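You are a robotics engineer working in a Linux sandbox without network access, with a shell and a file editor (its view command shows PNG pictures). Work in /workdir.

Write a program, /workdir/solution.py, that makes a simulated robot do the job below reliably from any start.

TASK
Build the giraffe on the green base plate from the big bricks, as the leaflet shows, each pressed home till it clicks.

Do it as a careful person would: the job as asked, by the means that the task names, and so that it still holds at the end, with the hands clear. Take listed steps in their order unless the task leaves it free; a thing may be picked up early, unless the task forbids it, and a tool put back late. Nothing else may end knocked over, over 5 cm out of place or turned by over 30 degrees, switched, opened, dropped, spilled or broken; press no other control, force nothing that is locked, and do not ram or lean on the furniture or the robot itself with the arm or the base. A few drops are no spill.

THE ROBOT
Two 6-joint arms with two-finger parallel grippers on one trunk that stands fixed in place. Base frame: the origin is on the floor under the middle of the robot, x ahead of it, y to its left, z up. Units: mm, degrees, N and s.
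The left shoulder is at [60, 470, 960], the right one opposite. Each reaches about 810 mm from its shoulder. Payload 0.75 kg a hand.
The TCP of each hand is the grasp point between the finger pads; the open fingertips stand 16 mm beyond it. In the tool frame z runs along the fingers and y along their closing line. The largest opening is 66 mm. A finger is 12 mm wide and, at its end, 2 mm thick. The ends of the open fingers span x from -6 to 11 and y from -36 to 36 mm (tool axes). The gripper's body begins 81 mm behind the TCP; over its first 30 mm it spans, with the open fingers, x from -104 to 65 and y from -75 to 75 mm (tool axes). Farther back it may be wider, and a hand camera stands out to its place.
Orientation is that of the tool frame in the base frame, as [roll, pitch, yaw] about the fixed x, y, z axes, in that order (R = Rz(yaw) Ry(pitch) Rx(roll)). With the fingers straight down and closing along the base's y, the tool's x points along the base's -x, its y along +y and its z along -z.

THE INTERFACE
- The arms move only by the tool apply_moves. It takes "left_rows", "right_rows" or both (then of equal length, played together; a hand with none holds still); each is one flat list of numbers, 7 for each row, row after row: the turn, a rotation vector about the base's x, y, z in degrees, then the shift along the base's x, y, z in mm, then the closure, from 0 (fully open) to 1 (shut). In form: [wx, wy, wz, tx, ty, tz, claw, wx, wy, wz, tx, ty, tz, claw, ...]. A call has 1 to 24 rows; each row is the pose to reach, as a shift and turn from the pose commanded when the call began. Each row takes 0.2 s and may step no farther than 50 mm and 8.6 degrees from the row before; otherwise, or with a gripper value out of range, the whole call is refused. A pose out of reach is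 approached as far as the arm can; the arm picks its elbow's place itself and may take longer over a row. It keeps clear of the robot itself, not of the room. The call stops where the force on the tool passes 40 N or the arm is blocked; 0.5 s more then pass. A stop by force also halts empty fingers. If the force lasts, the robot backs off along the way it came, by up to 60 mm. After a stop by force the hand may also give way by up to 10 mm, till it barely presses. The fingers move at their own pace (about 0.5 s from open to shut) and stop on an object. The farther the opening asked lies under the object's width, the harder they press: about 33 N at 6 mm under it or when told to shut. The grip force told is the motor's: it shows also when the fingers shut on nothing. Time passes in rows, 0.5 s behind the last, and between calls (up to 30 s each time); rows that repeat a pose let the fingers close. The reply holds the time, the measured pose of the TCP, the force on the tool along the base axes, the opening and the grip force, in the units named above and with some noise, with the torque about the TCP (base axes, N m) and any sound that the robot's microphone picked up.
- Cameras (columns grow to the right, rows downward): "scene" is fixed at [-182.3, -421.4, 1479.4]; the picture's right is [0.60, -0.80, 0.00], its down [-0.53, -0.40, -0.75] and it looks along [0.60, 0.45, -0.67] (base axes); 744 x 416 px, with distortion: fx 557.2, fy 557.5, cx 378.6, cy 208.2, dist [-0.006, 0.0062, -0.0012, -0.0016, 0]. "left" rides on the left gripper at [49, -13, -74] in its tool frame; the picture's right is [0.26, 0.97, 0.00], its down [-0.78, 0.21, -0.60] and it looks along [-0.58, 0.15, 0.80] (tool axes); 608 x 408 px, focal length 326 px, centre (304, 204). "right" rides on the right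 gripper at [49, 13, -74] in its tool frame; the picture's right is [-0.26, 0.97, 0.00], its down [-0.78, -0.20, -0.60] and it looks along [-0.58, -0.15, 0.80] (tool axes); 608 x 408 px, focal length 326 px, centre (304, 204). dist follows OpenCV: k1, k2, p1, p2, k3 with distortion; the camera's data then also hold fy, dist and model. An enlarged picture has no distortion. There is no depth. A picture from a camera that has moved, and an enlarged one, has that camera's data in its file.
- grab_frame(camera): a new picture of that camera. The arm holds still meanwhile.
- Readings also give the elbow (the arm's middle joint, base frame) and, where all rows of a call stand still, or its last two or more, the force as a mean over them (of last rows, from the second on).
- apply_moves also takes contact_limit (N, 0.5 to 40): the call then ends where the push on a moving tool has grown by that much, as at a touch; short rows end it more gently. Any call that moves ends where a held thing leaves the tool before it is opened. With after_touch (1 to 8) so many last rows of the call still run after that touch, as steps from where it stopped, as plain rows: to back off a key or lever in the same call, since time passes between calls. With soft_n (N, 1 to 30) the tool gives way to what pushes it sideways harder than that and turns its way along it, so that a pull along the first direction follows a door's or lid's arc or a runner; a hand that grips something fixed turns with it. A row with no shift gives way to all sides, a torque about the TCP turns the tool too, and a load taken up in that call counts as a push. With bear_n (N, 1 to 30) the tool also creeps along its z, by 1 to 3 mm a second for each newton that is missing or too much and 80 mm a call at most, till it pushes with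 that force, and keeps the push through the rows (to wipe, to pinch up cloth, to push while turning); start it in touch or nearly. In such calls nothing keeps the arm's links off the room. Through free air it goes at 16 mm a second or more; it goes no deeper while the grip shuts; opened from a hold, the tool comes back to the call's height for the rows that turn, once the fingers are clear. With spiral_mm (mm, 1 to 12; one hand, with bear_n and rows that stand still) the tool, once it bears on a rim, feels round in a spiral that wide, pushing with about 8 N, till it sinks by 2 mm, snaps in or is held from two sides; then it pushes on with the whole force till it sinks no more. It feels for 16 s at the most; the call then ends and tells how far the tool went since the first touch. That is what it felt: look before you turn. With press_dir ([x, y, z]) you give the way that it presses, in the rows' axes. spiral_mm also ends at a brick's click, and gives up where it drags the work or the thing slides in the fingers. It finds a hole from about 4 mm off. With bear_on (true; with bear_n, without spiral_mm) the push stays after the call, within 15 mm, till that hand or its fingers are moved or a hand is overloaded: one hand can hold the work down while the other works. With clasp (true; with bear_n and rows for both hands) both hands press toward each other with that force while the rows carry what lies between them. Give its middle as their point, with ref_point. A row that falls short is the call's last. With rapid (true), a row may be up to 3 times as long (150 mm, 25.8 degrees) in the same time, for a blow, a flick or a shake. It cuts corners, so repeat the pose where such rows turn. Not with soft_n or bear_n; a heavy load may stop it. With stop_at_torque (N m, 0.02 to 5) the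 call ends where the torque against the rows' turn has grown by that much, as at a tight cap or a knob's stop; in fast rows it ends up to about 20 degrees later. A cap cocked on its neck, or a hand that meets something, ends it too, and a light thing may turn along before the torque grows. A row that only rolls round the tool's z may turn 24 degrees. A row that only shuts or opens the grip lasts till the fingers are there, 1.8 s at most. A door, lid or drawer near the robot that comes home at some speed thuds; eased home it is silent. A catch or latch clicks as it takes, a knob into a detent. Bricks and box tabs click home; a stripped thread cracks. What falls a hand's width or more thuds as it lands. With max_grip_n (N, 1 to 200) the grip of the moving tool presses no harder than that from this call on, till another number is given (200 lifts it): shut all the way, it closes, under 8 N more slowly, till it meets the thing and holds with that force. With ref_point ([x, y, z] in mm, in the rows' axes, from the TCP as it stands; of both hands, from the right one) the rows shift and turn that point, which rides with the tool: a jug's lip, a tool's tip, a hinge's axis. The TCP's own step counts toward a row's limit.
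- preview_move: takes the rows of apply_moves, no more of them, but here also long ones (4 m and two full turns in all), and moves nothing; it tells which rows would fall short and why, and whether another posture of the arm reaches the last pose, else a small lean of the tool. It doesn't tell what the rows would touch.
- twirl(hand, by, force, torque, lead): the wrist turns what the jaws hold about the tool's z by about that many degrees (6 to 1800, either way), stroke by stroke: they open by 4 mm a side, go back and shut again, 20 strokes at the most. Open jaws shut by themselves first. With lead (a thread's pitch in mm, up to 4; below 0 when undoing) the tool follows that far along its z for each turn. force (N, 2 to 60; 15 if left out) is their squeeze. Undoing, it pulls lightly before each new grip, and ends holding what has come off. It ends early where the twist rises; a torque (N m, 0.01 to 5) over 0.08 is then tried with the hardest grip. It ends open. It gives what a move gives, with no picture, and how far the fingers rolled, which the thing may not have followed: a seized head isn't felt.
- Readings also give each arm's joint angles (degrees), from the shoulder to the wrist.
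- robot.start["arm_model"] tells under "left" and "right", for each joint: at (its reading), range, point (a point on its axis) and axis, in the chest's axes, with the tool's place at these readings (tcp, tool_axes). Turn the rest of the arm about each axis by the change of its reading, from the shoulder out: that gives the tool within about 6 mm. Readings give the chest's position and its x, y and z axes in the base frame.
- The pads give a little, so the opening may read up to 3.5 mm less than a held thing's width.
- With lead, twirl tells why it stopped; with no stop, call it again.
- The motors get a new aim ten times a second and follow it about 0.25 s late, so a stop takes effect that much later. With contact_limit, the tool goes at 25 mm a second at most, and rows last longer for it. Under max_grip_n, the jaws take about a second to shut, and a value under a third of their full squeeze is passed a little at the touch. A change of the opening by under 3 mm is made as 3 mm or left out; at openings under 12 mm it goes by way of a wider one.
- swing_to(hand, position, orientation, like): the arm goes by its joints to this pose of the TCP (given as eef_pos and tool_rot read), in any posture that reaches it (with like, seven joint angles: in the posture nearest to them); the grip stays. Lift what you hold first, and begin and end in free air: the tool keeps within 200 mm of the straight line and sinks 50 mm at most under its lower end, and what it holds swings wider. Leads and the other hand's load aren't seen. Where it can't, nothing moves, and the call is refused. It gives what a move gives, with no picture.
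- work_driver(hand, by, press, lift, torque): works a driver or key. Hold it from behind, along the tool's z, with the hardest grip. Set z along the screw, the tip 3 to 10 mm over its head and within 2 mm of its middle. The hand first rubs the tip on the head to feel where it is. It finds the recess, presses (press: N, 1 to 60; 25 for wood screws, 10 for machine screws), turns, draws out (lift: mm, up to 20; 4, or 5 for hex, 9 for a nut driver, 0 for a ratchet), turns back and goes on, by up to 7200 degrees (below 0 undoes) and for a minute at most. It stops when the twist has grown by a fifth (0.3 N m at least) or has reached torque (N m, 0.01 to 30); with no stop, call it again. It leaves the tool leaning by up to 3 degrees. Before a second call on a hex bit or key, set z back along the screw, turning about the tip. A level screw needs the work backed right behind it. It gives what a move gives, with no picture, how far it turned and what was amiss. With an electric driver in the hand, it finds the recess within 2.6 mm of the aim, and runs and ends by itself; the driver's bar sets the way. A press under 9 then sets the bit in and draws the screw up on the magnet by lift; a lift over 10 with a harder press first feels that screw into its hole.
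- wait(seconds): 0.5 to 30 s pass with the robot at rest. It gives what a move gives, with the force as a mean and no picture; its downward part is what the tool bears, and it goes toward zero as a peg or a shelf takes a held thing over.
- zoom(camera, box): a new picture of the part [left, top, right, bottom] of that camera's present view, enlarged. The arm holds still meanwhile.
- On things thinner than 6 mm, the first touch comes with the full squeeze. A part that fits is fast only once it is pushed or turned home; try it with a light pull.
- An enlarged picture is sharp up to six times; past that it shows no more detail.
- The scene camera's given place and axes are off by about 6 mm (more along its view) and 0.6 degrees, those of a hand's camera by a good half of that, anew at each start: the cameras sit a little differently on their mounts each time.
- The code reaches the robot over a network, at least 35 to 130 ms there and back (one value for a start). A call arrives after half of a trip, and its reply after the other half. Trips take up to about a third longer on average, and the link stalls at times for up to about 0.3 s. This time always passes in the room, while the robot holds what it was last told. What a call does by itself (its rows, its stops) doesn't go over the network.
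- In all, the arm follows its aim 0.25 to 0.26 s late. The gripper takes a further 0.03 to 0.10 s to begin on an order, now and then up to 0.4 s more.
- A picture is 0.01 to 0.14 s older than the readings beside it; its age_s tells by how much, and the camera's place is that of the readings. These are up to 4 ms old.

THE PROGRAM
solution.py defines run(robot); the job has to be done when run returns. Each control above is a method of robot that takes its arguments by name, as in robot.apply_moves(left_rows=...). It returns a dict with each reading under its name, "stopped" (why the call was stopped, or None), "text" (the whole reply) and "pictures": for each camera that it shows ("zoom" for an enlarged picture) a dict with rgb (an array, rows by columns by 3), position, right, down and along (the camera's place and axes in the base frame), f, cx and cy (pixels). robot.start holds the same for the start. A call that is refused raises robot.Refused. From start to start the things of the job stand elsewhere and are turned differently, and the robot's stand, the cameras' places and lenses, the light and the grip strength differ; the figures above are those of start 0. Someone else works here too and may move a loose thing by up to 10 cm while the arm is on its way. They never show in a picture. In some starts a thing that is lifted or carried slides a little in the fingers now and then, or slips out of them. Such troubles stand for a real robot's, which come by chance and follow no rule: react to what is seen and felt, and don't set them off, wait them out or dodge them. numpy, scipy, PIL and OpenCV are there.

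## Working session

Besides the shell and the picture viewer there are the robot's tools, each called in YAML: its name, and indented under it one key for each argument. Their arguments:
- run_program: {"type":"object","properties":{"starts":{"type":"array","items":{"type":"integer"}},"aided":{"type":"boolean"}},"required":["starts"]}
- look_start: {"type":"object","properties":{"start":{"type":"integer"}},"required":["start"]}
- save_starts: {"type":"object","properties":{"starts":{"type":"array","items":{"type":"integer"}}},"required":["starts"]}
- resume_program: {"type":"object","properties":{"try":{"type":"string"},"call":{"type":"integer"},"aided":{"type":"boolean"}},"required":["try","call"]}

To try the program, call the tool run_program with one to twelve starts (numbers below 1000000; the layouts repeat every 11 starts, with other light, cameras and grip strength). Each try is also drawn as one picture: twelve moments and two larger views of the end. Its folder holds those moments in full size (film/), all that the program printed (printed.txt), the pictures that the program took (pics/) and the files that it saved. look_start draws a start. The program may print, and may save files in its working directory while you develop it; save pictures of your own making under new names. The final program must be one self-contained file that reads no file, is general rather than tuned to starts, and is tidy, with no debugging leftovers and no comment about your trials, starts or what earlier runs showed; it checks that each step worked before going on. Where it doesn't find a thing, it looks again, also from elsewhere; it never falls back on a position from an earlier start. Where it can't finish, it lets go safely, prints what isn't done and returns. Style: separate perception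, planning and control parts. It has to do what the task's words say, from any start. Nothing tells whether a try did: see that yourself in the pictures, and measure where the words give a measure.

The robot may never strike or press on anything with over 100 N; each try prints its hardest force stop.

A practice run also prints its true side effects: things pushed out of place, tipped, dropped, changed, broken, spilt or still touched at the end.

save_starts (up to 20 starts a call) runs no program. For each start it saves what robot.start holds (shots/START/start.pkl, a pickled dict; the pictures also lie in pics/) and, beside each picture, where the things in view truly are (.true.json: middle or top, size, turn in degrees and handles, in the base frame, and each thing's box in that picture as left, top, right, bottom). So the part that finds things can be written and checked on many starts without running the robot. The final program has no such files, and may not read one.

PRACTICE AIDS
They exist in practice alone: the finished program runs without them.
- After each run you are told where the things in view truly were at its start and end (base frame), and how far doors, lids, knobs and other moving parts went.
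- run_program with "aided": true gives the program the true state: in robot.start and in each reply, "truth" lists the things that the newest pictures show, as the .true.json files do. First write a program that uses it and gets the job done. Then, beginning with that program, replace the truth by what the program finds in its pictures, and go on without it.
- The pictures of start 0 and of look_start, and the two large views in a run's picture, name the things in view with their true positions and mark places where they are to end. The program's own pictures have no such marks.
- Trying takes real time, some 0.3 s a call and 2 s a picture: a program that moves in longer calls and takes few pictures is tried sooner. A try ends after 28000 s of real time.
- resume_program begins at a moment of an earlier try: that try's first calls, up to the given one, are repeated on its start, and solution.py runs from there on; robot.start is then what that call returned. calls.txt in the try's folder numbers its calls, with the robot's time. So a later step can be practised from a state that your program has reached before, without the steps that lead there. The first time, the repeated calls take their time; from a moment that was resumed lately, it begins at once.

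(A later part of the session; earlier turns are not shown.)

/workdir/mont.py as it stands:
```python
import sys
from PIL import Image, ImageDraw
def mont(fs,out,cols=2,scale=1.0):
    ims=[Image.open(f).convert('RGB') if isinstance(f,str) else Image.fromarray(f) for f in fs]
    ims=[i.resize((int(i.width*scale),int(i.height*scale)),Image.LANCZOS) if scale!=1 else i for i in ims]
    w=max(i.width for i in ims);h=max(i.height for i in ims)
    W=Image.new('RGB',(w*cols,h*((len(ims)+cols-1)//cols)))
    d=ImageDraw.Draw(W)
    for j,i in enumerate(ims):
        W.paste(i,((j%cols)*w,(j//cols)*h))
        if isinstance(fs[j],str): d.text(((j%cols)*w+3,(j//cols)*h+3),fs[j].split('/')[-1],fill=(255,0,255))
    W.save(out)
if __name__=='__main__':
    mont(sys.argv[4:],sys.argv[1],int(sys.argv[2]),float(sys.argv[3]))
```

View /tmp/m106.png

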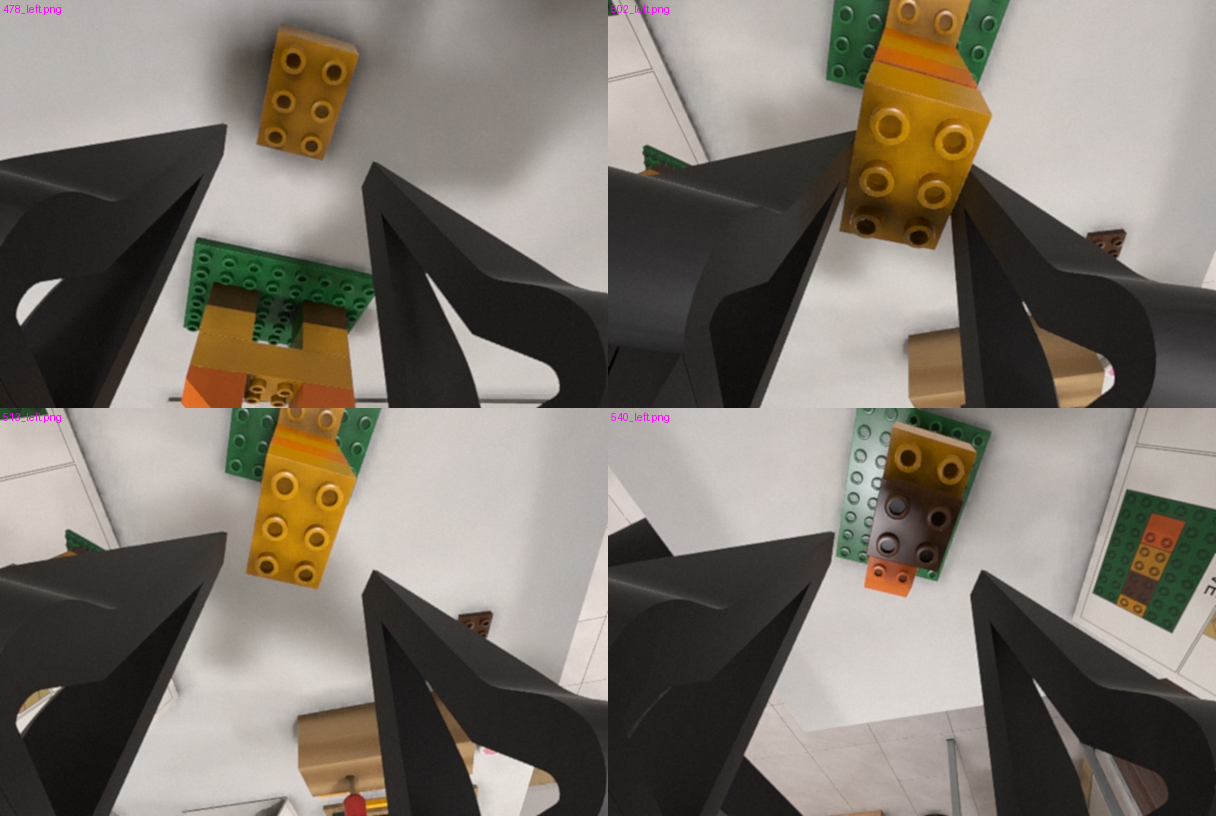

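run_program:
  starts: [2001,2002,2003,2004,2005,2006,2007,2008,2009,2010,2011]
  aided: false

```text
start 2001: the program ran to its end; ended at 731 s after 505 calls; force stops 0; side effects: none; picture: runs/031_start2001/film.png
truly, at the start (base frame, mm): green base plate middle [440.0, 30.0, 735.0], turned 3.0 degrees; brown two-by-two brick middle [279.0, 177.0, 742.0], turned -59.0 degrees; brown two-by-two brick middle [294.0, -55.0, 742.0], turned -95.0 degrees; yellow two-by-two brick middle [511.0, -70.0, 742.0], turned 90.0 degrees; yellow two-by-two brick middle [439.0, 163.0, 742.0], turned -78.0 degrees; yellow two-by-six brick middle [530.0, 196.0, 742.0], turned 72.0 degrees; orange two-by-two sloped brick middle [422.0, -85.0, 742.0], turned -77.0 degrees; orange two-by-two brick middle [346.0, 166.0, 742.0], turned -70.0 degrees; yellow two-by-two brick middle [485.0, -195.0, 742.0], turned 80.0 degrees; orange two-by-two brick middle [346.0, -129.0, 742.0], turned 125.0 degrees; yellow two-by-three brick middle [283.0, -162.0, 742.0], turned 174.0 degrees; brown two-by-two building plate middle [413.0, 281.0, 735.0], turned 80.0 degrees; electric cross screwdriver middle [368.0, 389.0, 889.0], turned 0.0 degrees; way bar (green end pushed in: it drives in; red: o middle [368.0, 384.0, 838.0], slid to 5.0 (shut -5.0, open 5.0); cross screwdriver middle [451.0, 390.0, 831.0], turned 0.0 degrees; electric cross screwdriver shaft middle [368.0, 390.0, 785.0], turned to -0.0 degrees (shut 0.0, open 360.0)
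truly, at the end (base frame, mm): green base plate middle [423.0, 50.0, 735.0], turned 4.0 degrees; brown two-by-two brick middle [391.0, 48.0, 748.0], turned 94.0 degrees; yellow two-by-two brick middle [391.0, 48.0, 767.0], turned -175.0 degrees; yellow two-by-six brick middle [423.0, 50.0, 787.0], turned -176.0 degrees; orange two-by-two sloped brick middle [392.0, 47.0, 806.0], turned -176.0 degrees; yellow two-by-three brick middle [463.0, 53.0, 863.0], turned -176.0 degrees; brown two-by-two building plate middle [455.0, 52.0, 876.0], turned 4.0 degrees; electric cross screwdriver middle [368.0, 389.0, 889.0], turned 0.0 degrees; tool block middle [410.0, 390.0, 765.0], turned 0.0 degrees; flower badge middle [260.0, 485.0, 736.0], turned -90.0 degrees
truly, parts that move: way bar (green end pushed in: it drives in; red: o slides from -5 (shut) to 5 (open) mm: 5 at the start, 5 to 5 on the way, 5 at the end; electric cross screwdriver shaft turns from 0 (shut) to 360 (open) degrees: -0 at the start, -0 to -0 on the way, -0 at the end
The giraffe is built.

start 2002: the program ran to its end; ended at 543 s after 433 calls; force stops 0; side effects: none; picture: runs/031_start2002/film.png
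truly, at the start (base frame, mm): green base plate middle [291.0, 4.0, 735.0], turned 171.0 degrees; brown two-by-two brick middle [409.0, 267.0, 742.0], turned -54.0 degrees; brown two-by-two brick middle [429.0, -48.0, 742.0], turned -115.0 degrees; yellow two-by-two brick middle [512.0, -45.0, 742.0], turned 98.0 degrees; yellow two-by-two brick middle [293.0, 111.0, 742.0], turned -122.0 degrees; yellow two-by-six brick middle [506.0, 256.0, 742.0], turned 76.0 degrees; orange two-by-two sloped brick middle [286.0, -103.0, 742.0], turned -68.0 degrees; orange two-by-two brick middle [411.0, 152.0, 742.0], turned -65.0 degrees; yellow two-by-two brick middle [491.0, -198.0, 742.0], turned 54.0 degrees; orange two-by-two brick middle [312.0, -170.0, 742.0], turned 69.0 degrees; yellow two-by-three brick middle [419.0, 31.0, 742.0], turned -167.0 degrees; brown two-by-two building plate middle [253.0, 265.0, 735.0], turned 81.0 degrees; electric cross screwdriver middle [368.0, 389.0, 889.0], turned 0.0 degrees; way bar (green end pushed in: it drives in; red: o middle [368.0, 384.0, 838.0], slid to 5.0 (shut -5.0, open 5.0); cross screwdriver middle [451.0, 390.0, 831.0], turned 0.0 degrees
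truly, at the end (base frame, mm): green base plate middle [290.0, 9.0, 735.0], turned 170.0 degrees; brown two-by-two brick middle [259.0, 15.0, 748.0], turned 170.0 degrees; yellow two-by-two brick middle [322.0, 4.0, 825.0], turned 171.0 degrees; yellow two-by-two brick middle [259.0, 15.0, 767.0], turned -100.0 degrees; yellow two-by-six brick middle [290.0, 9.0, 786.0], turned 170.0 degrees; orange two-by-two sloped brick middle [259.0, 15.0, 806.0], turned 170.0 degrees; orange two-by-two brick middle [322.0, 4.0, 806.0], turned -100.0 degrees; orange two-by-two brick middle [322.0, 4.0, 844.0], turned 81.0 degrees; yellow two-by-three brick middle [330.0, 3.0, 863.0], turned 170.0 degrees; brown two-by-two building plate middle [322.0, 4.0, 876.0], turned 80.0 degrees; electric cross screwdriver middle [368.0, 389.0, 889.0], turned 0.0 degrees; way bar (green end pushed in: it drives in; red: o middle [368.0, 384.0, 838.0], slid to 5.0 (shut -5.0, open 5.0); cross screwdriver middle [451.0, 390.0, 831.0], turned 0.0 degrees; tool block middle [410.0, 390.0, 765.0], turned 0.0 degrees; flower badge middle [260.0, 485.0, 736.0], turned -90.0 degrees; fittings block middle [420.0, 485.0, 742.0], turned -90.0 degrees
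truly, parts that move: way bar (green end pushed in: it drives in; red: o slides from -5 (shut) to 5 (open) mm: 5 at the start, 5 to 5 on the way, 5 at the end; electric cross screwdriver shaft turns from 0 (shut) to 360 (open) degrees: -0 at the start, -0 to -0 on the way, -0 at the end
The giraffe is built.

start 2003: the program ran to its end; ended at 681 s after 491 calls; force stops 0; side effects: none; picture: runs/031_start2003/film.png
truly, at the start (base frame, mm): green base plate middle [294.0, 68.0, 735.0], turned 32.0 degrees; brown two-by-two brick middle [479.0, 140.0, 742.0], turned -58.0 degrees; brown two-by-two brick middle [344.0, -156.0, 742.0], turned -91.0 degrees; yellow two-by-two brick middle [463.0, -109.0, 742.0], turned 77.0 degrees; yellow two-by-two brick middle [402.0, 213.0, 742.0], turned -99.0 degrees; yellow two-by-six brick middle [461.0, 239.0, 742.0], turned 84.0 degrees; orange two-by-two sloped brick middle [440.0, 8.0, 742.0], turned -69.0 degrees; orange two-by-two brick middle [413.0, 138.0, 742.0], turned -101.0 degrees; yellow two-by-two brick middle [494.0, -204.0, 742.0], turned 111.0 degrees; orange two-by-two brick middle [525.0, -120.0, 742.0], turned 76.0 degrees; yellow two-by-three brick middle [525.0, -38.0, 742.0], turned 108.0 degrees; brown two-by-two building plate middle [398.0, 277.0, 735.0], turned 55.0 degrees; electric cross screwdriver middle [368.0, 389.0, 889.0], turned 0.0 degrees; way bar (green end pushed in: it drives in; red: o middle [368.0, 384.0, 838.0], slid to 5.0 (shut -5.0, open 5.0); cross screwdriver middle [451.0, 390.0, 831.0], turned 0.0 degrees; electric cross screwdriver shaft middle [368.0, 390.0, 785.0], turned to -0.0 degrees (shut 0.0, open 360.0)
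truly, at the end (base frame, mm): green base plate middle [295.0, 72.0, 735.0], turned 32.0 degrees; brown two-by-two brick middle [268.0, 55.0, 748.0], turned -148.0 degrees; brown two-by-two brick middle [322.0, 89.0, 748.0], turned -147.0 degrees; yellow two-by-two brick middle [322.0, 89.0, 767.0], turned 33.0 degrees; yellow two-by-two brick middle [268.0, 55.0, 767.0], turned -58.0 degrees; yellow two-by-six brick middle [295.0, 72.0, 787.0], turned -148.0 degrees; orange two-by-two sloped brick middle [268.0, 55.0, 806.0], turned -148.0 degrees; orange two-by-two brick middle [322.0, 89.0, 806.0], turned -58.0 degrees; yellow two-by-two brick middle [322.0, 89.0, 825.0], turned 32.0 degrees; orange two-by-two brick middle [322.0, 89.0, 844.0], turned 32.0 degrees; yellow two-by-three brick middle [328.0, 94.0, 863.0], turned -148.0 degrees; brown two-by-two building plate middle [322.0, 89.0, 876.0], turned 122.0 degrees; electric cross screwdriver middle [368.0, 389.0, 889.0], turned 0.0 degrees; way bar (green end pushed in: it drives in; red: o middle [368.0, 384.0, 838.0], slid to 5.0 (shut -5.0, open 5.0); cross screwdriver middle [451.0, 390.0, 831.0], turned 0.0 degrees; electric cross screwdriver shaft middle [368.0, 390.0, 785.0], turned to -0.0 degrees (shut 0.0, open 360.0)
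truly, parts that move: way bar (green end pushed in: it drives in; red: o slides from -5 (shut) to 5 (open) mm: 5 at the start, 5 to 5 on the way, 5 at the end; electric cross screwdriver shaft turns from 0 (shut) to 360 (open) degrees: -0 at the start, -0 to -0 on the way, -0 at the end
The giraffe is built.

start 2004: the program ran to its end; ended at 772 s after 551 calls; force stops 0; side effects: none; picture: runs/031_start2004/film.png
truly, at the start (base frame, mm): green base plate middle [406.0, 101.0, 735.0], turned 126.0 degrees; brown two-by-two brick middle [453.0, 344.0, 742.0], turned -89.0 degrees; brown two-by-two brick middle [387.0, -23.0, 742.0], turned -51.0 degrees; yellow two-by-two brick middle [556.0, -47.0, 742.0], turned 111.0 degrees; yellow two-by-two brick middle [563.0, 134.0, 742.0], turned -88.0 degrees; yellow two-by-six brick middle [547.0, 280.0, 742.0], turned 118.0 degrees; orange two-by-two sloped brick middle [408.0, -85.0, 742.0], turned -82.0 degrees; orange two-by-two brick middle [366.0, 246.0, 742.0], turned -70.0 degrees; yellow two-by-two brick middle [572.0, -114.0, 742.0], turned 66.0 degrees; orange two-by-two brick middle [424.0, -138.0, 742.0], turned 75.0 degrees; yellow two-by-three brick middle [533.0, 17.0, 742.0], turned 45.0 degrees; brown two-by-two building plate middle [459.0, 242.0, 735.0], turned 119.0 degrees; electric cross screwdriver middle [418.0, 439.0, 889.0], turned 0.0 degrees; way bar (green end pushed in: it drives in; red: o middle [418.0, 434.0, 838.0], slid to 5.0 (shut -5.0, open 5.0); cross screwdriver middle [501.0, 440.0, 831.0], turned 0.0 degrees; electric cross screwdriver shaft middle [418.0, 440.0, 785.0], turned to -0.0 degrees (shut 0.0, open 360.0)
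truly, at the end (base frame, mm): green base plate middle [401.0, 105.0, 735.0], turned 125.0 degrees; yellow two-by-six brick middle [401.0, 106.0, 787.0], turned -55.0 degrees; orange two-by-two brick middle [420.0, 79.0, 806.0], turned -55.0 degrees; yellow two-by-two brick middle [420.0, 80.0, 825.0], turned 35.0 degrees; orange two-by-two brick middle [420.0, 80.0, 844.0], turned -55.0 degrees; yellow two-by-three brick middle [425.0, 73.0, 863.0], turned 125.0 degrees; brown two-by-two building plate middle [420.0, 80.0, 876.0], turned 35.0 degrees; electric cross screwdriver middle [418.0, 439.0, 889.0], turned 0.0 degrees; way bar (green end pushed in: it drives in; red: o middle [418.0, 434.0, 838.0], slid to 5.0 (shut -5.0, open 5.0); cross screwdriver middle [501.0, 440.0, 831.0], turned 0.0 degrees; electric cross screwdriver shaft middle [418.0, 440.0, 785.0], turned to -0.0 degrees (shut 0.0, open 360.0); tool block middle [460.0, 440.0, 765.0], turned 0.0 degrees; flower badge middle [310.0, 535.0, 736.0], turned -90.0 degrees; door handle middle [475.0, 605.0, 748.0], turned -90.0 degrees
truly, parts that move: way bar (green end pushed in: it drives in; red: o slides from -5 (shut) to 5 (open) mm: 5 at the start, 5 to 5 on the way, 5 at the end; electric cross screwdriver shaft turns from 0 (shut) to 360 (open) degrees: -0 at the start, -0 to -0 on the way, -0 at the end
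The giraffe is built.

start 2005: the program ran to its end; ended at 877 s after 640 calls; force stops 0; side effects: none; picture: runs/031_start2005/film.png
truly, at the start (base frame, mm): green base plate middle [423.0, 33.0, 735.0], turned 77.0 degrees; brown two-by-two brick middle [466.0, 295.0, 742.0], turned -69.0 degrees; brown two-by-two brick middle [317.0, -20.0, 742.0], turned -89.0 degrees; yellow two-by-two brick middle [557.0, -88.0, 742.0], turned 98.0 degrees; yellow two-by-two brick middle [547.0, 129.0, 742.0], turned -88.0 degrees; yellow two-by-six brick middle [536.0, 244.0, 742.0], turned 79.0 degrees; orange two-by-two sloped brick middle [324.0, -85.0, 742.0], turned -90.0 degrees; orange two-by-two brick middle [399.0, 150.0, 742.0], turned -110.0 degrees; yellow two-by-two brick middle [585.0, -146.0, 742.0], turned 120.0 degrees; orange two-by-two brick middle [484.0, -185.0, 742.0], turned 112.0 degrees; yellow two-by-three brick middle [551.0, 42.0, 742.0], turned -82.0 degrees; brown two-by-two building plate middle [474.0, 213.0, 735.0], turned 120.0 degrees; electric cross screwdriver middle [418.0, 389.0, 889.0], turned 0.0 degrees; way bar (green end pushed in: it drives in; red: o middle [418.0, 384.0, 838.0], slid to 5.0 (shut -5.0, open 5.0); cross screwdriver middle [501.0, 390.0, 831.0], turned 0.0 degrees; electric cross screwdriver shaft middle [417.0, 390.0, 785.0], turned to -0.0 degrees (shut 0.0, open 360.0)
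truly, at the end (base frame, mm): green base plate middle [408.0, 46.0, 735.0], turned 76.0 degrees; brown two-by-two brick middle [400.0, 15.0, 748.0], turned -14.0 degrees; brown two-by-two brick middle [416.0, 77.0, 748.0], turned -104.0 degrees; yellow two-by-two brick middle [416.0, 77.0, 767.0], turned 166.0 degrees; yellow two-by-two brick middle [400.0, 15.0, 767.0], turned 76.0 degrees; yellow two-by-six brick middle [408.0, 46.0, 787.0], turned 76.0 degrees; orange two-by-two sloped brick middle [400.0, 15.0, 806.0], turned -104.0 degrees; orange two-by-two brick middle [416.0, 77.0, 806.0], turned -104.0 degrees; yellow two-by-two brick middle [416.0, 77.0, 825.0], turned 166.0 degrees; orange two-by-two brick middle [416.0, 77.0, 844.0], turned 76.0 degrees; yellow two-by-three brick middle [418.0, 85.0, 863.0], turned -104.0 degrees; brown two-by-two building plate middle [416.0, 77.0, 876.0], turned -14.0 degrees; electric cross screwdriver middle [418.0, 389.0, 889.0], turned 0.0 degrees; way bar (green end pushed in: it drives in; red: o middle [418.0, 384.0, 838.0], slid to 5.0 (shut -5.0, open 5.0); cross screwdriver middle [501.0, 390.0, 831.0], turned 0.0 degrees; electric cross screwdriver shaft middle [417.0, 390.0, 785.0], turned to -0.0 degrees (shut 0.0, open 360.0)
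truly, parts that move: way bar (green end pushed in: it drives in; red: o slides from -5 (shut) to 5 (open) mm: 5 at the start, 5 to 5 on the way, 5 at the end; electric cross screwdriver shaft turns from 0 (shut) to 360 (open) degrees: -0 at the start, -0 to -0 on the way, -0 at the end
Step 10: the left arm stopped: stopped in row 6 (left hand): the held thing left the tool; the commanded pose is now the measured one.
The giraffe is built.

start 2006: the program ran to its end; ended at 754 s after 562 calls; force stops 0; side effects: none; picture: runs/031_start2006/film.png
truly, at the start (base frame, mm): green base plate middle [440.0, 114.0, 735.0], turned -80.0 degrees; brown two-by-two brick middle [513.0, 342.0, 742.0], turned -114.0 degrees; brown two-by-two brick middle [318.0, 50.0, 742.0], turned -109.0 degrees; yellow two-by-two brick middle [546.0, -10.0, 742.0], turned 79.0 degrees; yellow two-by-two brick middle [376.0, 232.0, 742.0], turned -72.0 degrees; yellow two-by-six brick middle [562.0, 234.0, 742.0], turned 103.0 degrees; orange two-by-two sloped brick middle [445.0, -46.0, 742.0], turned -72.0 degrees; orange two-by-two brick middle [490.0, 219.0, 742.0], turned -99.0 degrees; yellow two-by-two brick middle [509.0, -108.0, 742.0], turned 83.0 degrees; orange two-by-two brick middle [558.0, 57.0, 742.0], turned 109.0 degrees; yellow two-by-three brick middle [288.0, 151.0, 742.0], turned 4.0 degrees; brown two-by-two building plate middle [288.0, 289.0, 735.0], turned 102.0 degrees; electric cross screwdriver middle [418.0, 489.0, 889.0], turned 0.0 degrees; way bar (green end pushed in: it drives in; red: o middle [418.0, 484.0, 838.0], slid to 5.0 (shut -5.0, open 5.0); cross screwdriver middle [501.0, 490.0, 831.0], turned 0.0 degrees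; electric cross screwdriver shaft middle [418.0, 490.0, 785.0], turned to -0.0 degrees (shut 0.0, open 360.0)
truly, at the end (base frame, mm): green base plate middle [435.0, 121.0, 735.0], turned -82.0 degrees; brown two-by-two brick middle [430.0, 152.0, 748.0], turned -82.0 degrees; brown two-by-two brick middle [439.0, 89.0, 748.0], turned 98.0 degrees; yellow two-by-two brick middle [439.0, 89.0, 825.0], turned 99.0 degrees; yellow two-by-two brick middle [430.0, 152.0, 767.0], turned -172.0 degrees; yellow two-by-six brick middle [434.0, 121.0, 787.0], turned -82.0 degrees; orange two-by-two sloped brick middle [430.0, 152.0, 806.0], turned 98.0 degrees; orange two-by-two brick middle [439.0, 89.0, 806.0], turned 98.0 degrees; yellow two-by-two brick middle [439.0, 89.0, 767.0], turned -82.0 degrees; orange two-by-two brick middle [439.0, 89.0, 844.0], turned -172.0 degrees; yellow two-by-three brick middle [440.0, 81.0, 863.0], turned -82.0 degrees; brown two-by-two building plate middle [439.0, 89.0, 876.0], turned 8.0 degrees; electric cross screwdriver middle [418.0, 489.0, 889.0], turned 0.0 degrees; way bar (green end pushed in: it drives in; red: o middle [418.0, 484.0, 838.0], slid to 5.0 (shut -5.0, open 5.0); cross screwdriver middle [501.0, 490.0, 831.0], turned 0.0 degrees; tool block middle [460.0, 490.0, 765.0], turned 0.0 degrees
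truly, parts that move: way bar (green end pushed in: it drives in; red: o slides from -5 (shut) to 5 (open) mm: 5 at the start, 5 to 5 on the way, 5 at the end; electric cross screwdriver shaft turns from 0 (shut) to 360 (open) degrees: -0 at the start, -0 to -0 on the way, -0 at the end
The giraffe is built.

start 2007: the program ran to its end; ended at 780 s after 516 calls; force stops 0; side effects: none; picture: runs/031_start2007/film.png
truly, at the start (base frame, mm): green base plate middle [520.0, -41.0, 735.0], turned -43.0 degrees; brown two-by-two brick middle [531.0, 232.0, 742.0], turned -52.0 degrees; brown two-by-two brick middle [385.0, -59.0, 742.0], turned -57.0 degrees; yellow two-by-two brick middle [560.0, -156.0, 742.0], turned 98.0 degrees; yellow two-by-two brick middle [498.0, 98.0, 742.0], turned -58.0 degrees; yellow two-by-six brick middle [576.0, 128.0, 742.0], turned 96.0 degrees; orange two-by-two sloped brick middle [502.0, -174.0, 742.0], turned -97.0 degrees; orange two-by-two brick middle [355.0, 7.0, 742.0], turned -53.0 degrees; yellow two-by-two brick middle [559.0, -247.0, 742.0], turned 87.0 degrees; orange two-by-two brick middle [444.0, -161.0, 742.0], turned 82.0 degrees; yellow two-by-three brick middle [360.0, -199.0, 742.0], turned 78.0 degrees; brown two-by-two building plate middle [435.0, 173.0, 735.0], turned 111.0 degrees; electric cross screwdriver middle [468.0, 339.0, 889.0], turned 0.0 degrees; way bar (green end pushed in: it drives in; red: o middle [468.0, 334.0, 838.0], slid to 5.0 (shut -5.0, open 5.0); cross screwdriver middle [551.0, 340.0, 831.0], turned 0.0 degrees; electric cross screwdriver shaft middle [467.0, 340.0, 785.0], turned to -0.0 degrees (shut 0.0, open 360.0)
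truly, at the end (base frame, mm): green base plate middle [434.0, -46.0, 735.0], turned -46.0 degrees; brown two-by-two brick middle [456.0, -69.0, 748.0], turned -136.0 degrees; brown two-by-two brick middle [412.0, -23.0, 748.0], turned -46.0 degrees; yellow two-by-two brick middle [456.0, -69.0, 767.0], turned 44.0 degrees; yellow two-by-two brick middle [456.0, -69.0, 825.0], turned -46.0 degrees; yellow two-by-six brick middle [434.0, -46.0, 787.0], turned 134.0 degrees; orange two-by-two sloped brick middle [412.0, -23.0, 806.0], turned 134.0 degrees; orange two-by-two brick middle [456.0, -69.0, 844.0], turned -136.0 degrees; yellow two-by-two brick middle [412.0, -23.0, 767.0], turned 44.0 degrees; orange two-by-two brick middle [456.0, -69.0, 806.0], turned 44.0 degrees; yellow two-by-three brick middle [462.0, -74.0, 863.0], turned -46.0 degrees; brown two-by-two building plate middle [456.0, -68.0, 876.0], turned 134.0 degrees; electric cross screwdriver middle [468.0, 339.0, 889.0], turned 0.0 degrees; way bar (green end pushed in: it drives in; red: o middle [468.0, 334.0, 838.0], slid to 5.0 (shut -5.0, open 5.0); cross screwdriver middle [551.0, 340.0, 831.0], turned 0.0 degrees; electric cross screwdriver shaft middle [467.0, 340.0, 785.0], turned to -0.0 degrees (shut 0.0, open 360.0)
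truly, parts that move: way bar (green end pushed in: it drives in; red: o slides from -5 (shut) to 5 (open) mm: 5 at the start, 5 to 5 on the way, 5 at the end; electric cross screwdriver shaft turns from 0 (shut) to 360 (open) degrees: -0 at the start, -0 to -0 on the way, -0 at the end
The giraffe is built.

start 2008: the program ran to its end; ended at 658 s after 488 calls; force stops 0; side effects: none; picture: runs/031_start2008/film.png
truly, at the start (base frame, mm): green base plate middle [402.0, 198.0, 735.0], turned -175.0 degrees; brown two-by-two brick middle [320.0, 311.0, 742.0], turned -81.0 degrees; brown two-by-two brick middle [526.0, 53.0, 742.0], turned -84.0 degrees; yellow two-by-two brick middle [452.0, 108.0, 742.0], turned 83.0 degrees; yellow two-by-two brick middle [584.0, 195.0, 742.0], turned -89.0 degrees; yellow two-by-six brick middle [513.0, 249.0, 742.0], turned 82.0 degrees; orange two-by-two sloped brick middle [444.0, 20.0, 742.0], turned -126.0 degrees; orange two-by-two brick middle [291.0, 216.0, 742.0], turned -84.0 degrees; yellow two-by-two brick middle [389.0, -86.0, 742.0], turned 117.0 degrees; orange two-by-two brick middle [539.0, -33.0, 742.0], turned 73.0 degrees; yellow two-by-three brick middle [368.0, 112.0, 742.0], turned -2.0 degrees; brown two-by-two building plate middle [507.0, 359.0, 735.0], turned 98.0 degrees; electric cross screwdriver middle [418.0, 489.0, 889.0], turned 0.0 degrees; way bar (green end pushed in: it drives in; red: o middle [418.0, 484.0, 838.0], slid to 5.0 (shut -5.0, open 5.0); cross screwdriver middle [501.0, 490.0, 831.0], turned 0.0 degrees; electric cross screwdriver shaft middle [418.0, 490.0, 785.0], turned to -0.0 degrees (shut 0.0, open 360.0)
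truly, at the end (base frame, mm): green base plate middle [395.0, 201.0, 735.0], turned -175.0 degrees; brown two-by-two brick middle [363.0, 198.0, 748.0], turned -175.0 degrees; brown two-by-two brick middle [427.0, 204.0, 748.0], turned -175.0 degrees; yellow two-by-two brick middle [363.0, 198.0, 767.0], turned 95.0 degrees; yellow two-by-two brick middle [427.0, 204.0, 767.0], turned -85.0 degrees; yellow two-by-six brick middle [395.0, 201.0, 787.0], turned 5.0 degrees; orange two-by-two sloped brick middle [363.0, 199.0, 806.0], turned -175.0 degrees; orange two-by-two brick middle [427.0, 204.0, 806.0], turned -85.0 degrees; yellow two-by-two brick middle [427.0, 204.0, 825.0], turned 95.0 degrees; orange two-by-two brick middle [427.0, 204.0, 844.0], turned 95.0 degrees; yellow two-by-three brick middle [435.0, 205.0, 863.0], turned -175.0 degrees; brown two-by-two building plate middle [427.0, 204.0, 876.0], turned -85.0 degrees; tool block middle [460.0, 490.0, 765.0], turned 0.0 degrees
truly, parts that move: way bar (green end pushed in: it drives in; red: o slides from -5 (shut) to 5 (open) mm: 5 at the start, 5 to 5 on the way, 5 at the end; electric cross screwdriver shaft turns from 0 (shut) to 360 (open) degrees: -0 at the start, -0 to -0 on the way, -0 at the end
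The giraffe is built.

start 2009: the program ran to its end; ended at 606 s after 452 calls; force stops 0; side effects: none; picture: runs/031_start2009/film.png
truly, at the start (base frame, mm): green base plate middle [459.0, 70.0, 735.0], turned 60.0 degrees; brown two-by-two brick middle [461.0, 321.0, 742.0], turned -91.0 degrees; brown two-by-two brick middle [357.0, -83.0, 742.0], turned -88.0 degrees; yellow two-by-two brick middle [541.0, -52.0, 742.0], turned 89.0 degrees; yellow two-by-two brick middle [481.0, 222.0, 742.0], turned -110.0 degrees; yellow two-by-six brick middle [548.0, 250.0, 742.0], turned 88.0 degrees; orange two-by-two sloped brick middle [430.0, -62.0, 742.0], turned -120.0 degrees; orange two-by-two brick middle [303.0, 206.0, 742.0], turned -102.0 degrees; yellow two-by-two brick middle [536.0, -114.0, 742.0], turned 77.0 degrees; orange two-by-two brick middle [351.0, 6.0, 742.0], turned 108.0 degrees; yellow two-by-three brick middle [308.0, 130.0, 742.0], turned -28.0 degrees; brown two-by-two building plate middle [343.0, 310.0, 735.0], turned 83.0 degrees; electric cross screwdriver middle [418.0, 439.0, 889.0], turned 0.0 degrees; way bar (green end pushed in: it drives in; red: o middle [418.0, 434.0, 838.0], slid to 5.0 (shut -5.0, open 5.0); cross screwdriver middle [501.0, 440.0, 831.0], turned 0.0 degrees; electric cross screwdriver shaft middle [418.0, 440.0, 785.0], turned to -0.0 degrees (shut 0.0, open 360.0)
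truly, at the end (base frame, mm): green base plate middle [457.0, 70.0, 735.0], turned 60.0 degrees; brown two-by-two brick middle [441.0, 42.0, 748.0], turned -30.0 degrees; brown two-by-two brick middle [473.0, 98.0, 748.0], turned -120.0 degrees; yellow two-by-two brick middle [473.0, 98.0, 767.0], turned 150.0 degrees; yellow two-by-two brick middle [441.0, 42.0, 767.0], turned 150.0 degrees; yellow two-by-six brick middle [457.0, 70.0, 787.0], turned 60.0 degrees; orange two-by-two sloped brick middle [441.0, 43.0, 806.0], turned -120.0 degrees; orange two-by-two brick middle [473.0, 98.0, 806.0], turned 150.0 degrees; yellow two-by-two brick middle [473.0, 98.0, 825.0], turned -120.0 degrees; orange two-by-two brick middle [473.0, 98.0, 844.0], turned 60.0 degrees; yellow two-by-three brick middle [477.0, 105.0, 863.0], turned 60.0 degrees; brown two-by-two building plate middle [473.0, 98.0, 876.0], turned 60.0 degrees; electric cross screwdriver middle [418.0, 439.0, 889.0], turned 0.0 degrees; way bar (green end pushed in: it drives in; red: o middle [418.0, 434.0, 838.0], slid to 5.0 (shut -5.0, open 5.0); cross screwdriver middle [501.0, 440.0, 831.0], turned 0.0 degrees; electric cross screwdriver shaft middle [418.0, 440.0, 785.0], turned to -0.0 degrees (shut 0.0, open 360.0)
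truly, parts that move: way bar (green end pushed in: it drives in; red: o slides from -5 (shut) to 5 (open) mm: 5 at the start, 5 to 5 on the way, 5 at the end; electric cross screwdriver shaft turns from 0 (shut) to 360 (open) degrees: -0 at the start, -0 to -0 on the way, -0 at the end
The giraffe is built.

start 2010: the program ran to its end; ended at 686 s after 475 calls; force stops 0; side effects: none; picture: runs/031_start2010/film.png
truly, at the start (base frame, mm): green base plate middle [450.0, 157.0, 735.0], turned -30.0 degrees; brown two-by-two brick middle [453.0, 394.0, 742.0], turned -88.0 degrees; brown two-by-two brick middle [371.0, 46.0, 742.0], turned -101.0 degrees; yellow two-by-two brick middle [622.0, 70.0, 742.0], turned 70.0 degrees; yellow two-by-two brick middle [452.0, 287.0, 742.0], turned -90.0 degrees; yellow two-by-six brick middle [538.0, 341.0, 742.0], turned 56.0 degrees; orange two-by-two sloped brick middle [579.0, 126.0, 742.0], turned -96.0 degrees; orange two-by-two brick middle [332.0, 268.0, 742.0], turned -66.0 degrees; yellow two-by-two brick middle [522.0, -58.0, 742.0], turned 72.0 degrees; orange two-by-two brick middle [458.0, -99.0, 742.0], turned 81.0 degrees; yellow two-by-three brick middle [641.0, -46.0, 742.0], turned 162.0 degrees; brown two-by-two building plate middle [376.0, 397.0, 735.0], turned 105.0 degrees; electric cross screwdriver middle [418.0, 489.0, 889.0], turned 0.0 degrees; cross screwdriver middle [501.0, 490.0, 831.0], turned 0.0 degrees; electric cross screwdriver shaft middle [418.0, 490.0, 785.0], turned to -0.0 degrees (shut 0.0, open 360.0)
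truly, at the end (base frame, mm): green base plate middle [440.0, 163.0, 735.0], turned -29.0 degrees; yellow two-by-six brick middle [440.0, 163.0, 786.0], turned 151.0 degrees; orange two-by-two brick middle [468.0, 147.0, 806.0], turned -119.0 degrees; yellow two-by-two brick middle [468.0, 147.0, 825.0], turned 61.0 degrees; orange two-by-two brick middle [468.0, 147.0, 844.0], turned -29.0 degrees; yellow two-by-three brick middle [475.0, 143.0, 863.0], turned 151.0 degrees; brown two-by-two building plate middle [468.0, 147.0, 876.0], turned 151.0 degrees; electric cross screwdriver middle [418.0, 489.0, 889.0], turned 0.0 degrees; way bar (green end pushed in: it drives in; red: o middle [418.0, 484.0, 838.0], slid to 5.0 (shut -5.0, open 5.0); cross screwdriver middle [501.0, 490.0, 831.0], turned 0.0 degrees; electric cross screwdriver shaft middle [418.0, 490.0, 785.0], turned to -0.0 degrees (shut 0.0, open 360.0); tool block middle [460.0, 490.0, 765.0], turned 0.0 degrees; flower badge middle [310.0, 585.0, 736.0], turned -90.0 degrees; fittings block middle [470.0, 585.0, 742.0], turned -90.0 degrees; door handle middle [475.0, 655.0, 748.0], turned -90.0 degrees
truly, parts that move: electric cross screwdriver shaft turns from 0 (shut) to 360 (open) degrees: -0 at the start, -0 to -0 on the way, -0 at the end; way bar (green end pushed in: it drives in; red: o slides from -5 (shut) to 5 (open) mm: 5 at the start, 5 to 5 on the way, 5 at the end
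The giraffe is built.

start 2011: the program ran to its end; ended at 802 s after 561 calls; force stops 0; side effects: none; picture: runs/031_start2011/film.png
truly, at the start (base frame, mm): green base plate middle [457.0, 28.0, 735.0], turned -111.0 degrees; brown two-by-two brick middle [443.0, 253.0, 742.0], turned -58.0 degrees; brown two-by-two brick middle [324.0, -45.0, 742.0], turned -89.0 degrees; yellow two-by-two brick middle [485.0, -102.0, 742.0], turned 69.0 degrees; yellow two-by-two brick middle [330.0, 112.0, 742.0], turned -65.0 degrees; yellow two-by-six brick middle [539.0, 185.0, 742.0], turned 119.0 degrees; orange two-by-two sloped brick middle [433.0, -96.0, 742.0], turned -90.0 degrees; orange two-by-two brick middle [255.0, 103.0, 742.0], turned -73.0 degrees; yellow two-by-two brick middle [574.0, -54.0, 742.0], turned 59.0 degrees; orange two-by-two brick middle [391.0, -158.0, 742.0], turned 117.0 degrees; yellow two-by-three brick middle [562.0, -130.0, 742.0], turned 47.0 degrees; brown two-by-two building plate middle [362.0, 193.0, 735.0], turned 117.0 degrees; electric cross screwdriver middle [368.0, 389.0, 889.0], turned 0.0 degrees; way bar (green end pushed in: it drives in; red: o middle [368.0, 384.0, 838.0], slid to 5.0 (shut -5.0, open 5.0); cross screwdriver middle [451.0, 390.0, 831.0], turned 0.0 degrees; electric cross screwdriver shaft middle [368.0, 390.0, 785.0], turned to -0.0 degrees (shut 0.0, open 360.0)
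truly, at the end (base frame, mm): green base plate middle [429.0, 57.0, 735.0], turned -111.0 degrees; brown two-by-two brick middle [441.0, 87.0, 748.0], turned -21.0 degrees; brown two-by-two brick middle [418.0, 27.0, 748.0], turned -111.0 degrees; yellow two-by-two brick middle [441.0, 87.0, 767.0], turned 69.0 degrees; yellow two-by-two brick middle [418.0, 27.0, 767.0], turned -111.0 degrees; yellow two-by-six brick middle [429.0, 57.0, 786.0], turned 69.0 degrees; orange two-by-two sloped brick middle [418.0, 27.0, 806.0], turned -111.0 degrees; orange two-by-two brick middle [441.0, 87.0, 806.0], turned 159.0 degrees; yellow two-by-two brick middle [441.0, 87.0, 825.0], turned 69.0 degrees; orange two-by-two brick middle [441.0, 87.0, 844.0], turned 69.0 degrees; yellow two-by-three brick middle [444.0, 94.0, 863.0], turned 69.0 degrees; brown two-by-two building plate middle [441.0, 87.0, 876.0], turned 159.0 degrees; electric cross screwdriver middle [368.0, 389.0, 889.0], turned 0.0 degrees; way bar (green end pushed in: it drives in; red: o middle [368.0, 384.0, 838.0], slid to 5.0 (shut -5.0, open 5.0); cross screwdriver middle [451.0, 390.0, 831.0], turned 0.0 degrees; electric cross screwdriver shaft middle [368.0, 390.0, 785.0], turned to -0.0 degrees (shut 0.0, open 360.0)
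truly, parts that move: way bar (green end pushed in: it drives in; red: o slides from -5 (shut) to 5 (open) mm: 5 at the start, 5 to 5 on the way, 5 at the end; electric cross screwdriver shaft turns from 0 (shut) to 360 (open) degrees: -0 at the start, -0 to -0 on the way, -0 at the end
Step 11: the left arm stopped: stopped in row 24 (left hand): the held thing left the tool; the commanded pose is now the measured one.
The giraffe is built.
```

```bash
cd /workdir && md5sum solution.py runs/031_start2011/solution.py runs/030_start100/solution.py
for s in 2001 2002 2004 2010; do ls runs/031_start$s/pics/*.png | grep -v zoom | tail -14 | xargs -n1 basename | tr '\n' ' '; echo; done
python - <<'E'
import glob
from mont import mont
fs=[]
for s in (2001,2002,2004,2010):
    p=[f for f in sorted(glob.glob(f'runs/031_start{s}/pics/*.png')) if 'zoom' not in f]
    fs+= [p[-11],p[-5],p[-1]]
mont(fs,'/tmp/hidden.png',3,0.8)
E
grep -n -i "left the tool\|thud" runs/031_start2005/calls.txt runs/031_start2011/calls.txt | head
```

```text
94d4de16587b2599f5455ccb6195f4a7  solution.py
94d4de16587b2599f5455ccb6195f4a7  runs/031_start2011/solution.py
94d4de16587b2599f5455ccb6195f4a7  runs/030_start100/solution.py
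449_left.png 459_left.png 464_right.png 481_left.png 483_left.png 492_left.png 505_left.png 514_left.png 521_left.png 523_left.png 530_left.png 535_left.png 546_left.png 553_left.png 
397_right.png 407_right.png 410_left.png 412_left.png 422_left.png 430_left.png 436_left.png 443_left.png 446_left.png 453_left.png 457_left.png 459_left.png 468_left.png 477_left.png 
495_left.png 499_right.png 518_left.png 527_left.png 536_left.png 538_left.png 550_left.png 552_left.png 561_left.png 569_left.png 572_left.png 580_left.png 593_left.png 602_left.png 
440_left.png 448_left.png 452_right.png 454_right.png 458_right.png 475_left.png 477_left.png 485_left.png 492_left.png 499_left.png 501_left.png 510_left.png 516_left.png 524_left.png 
```

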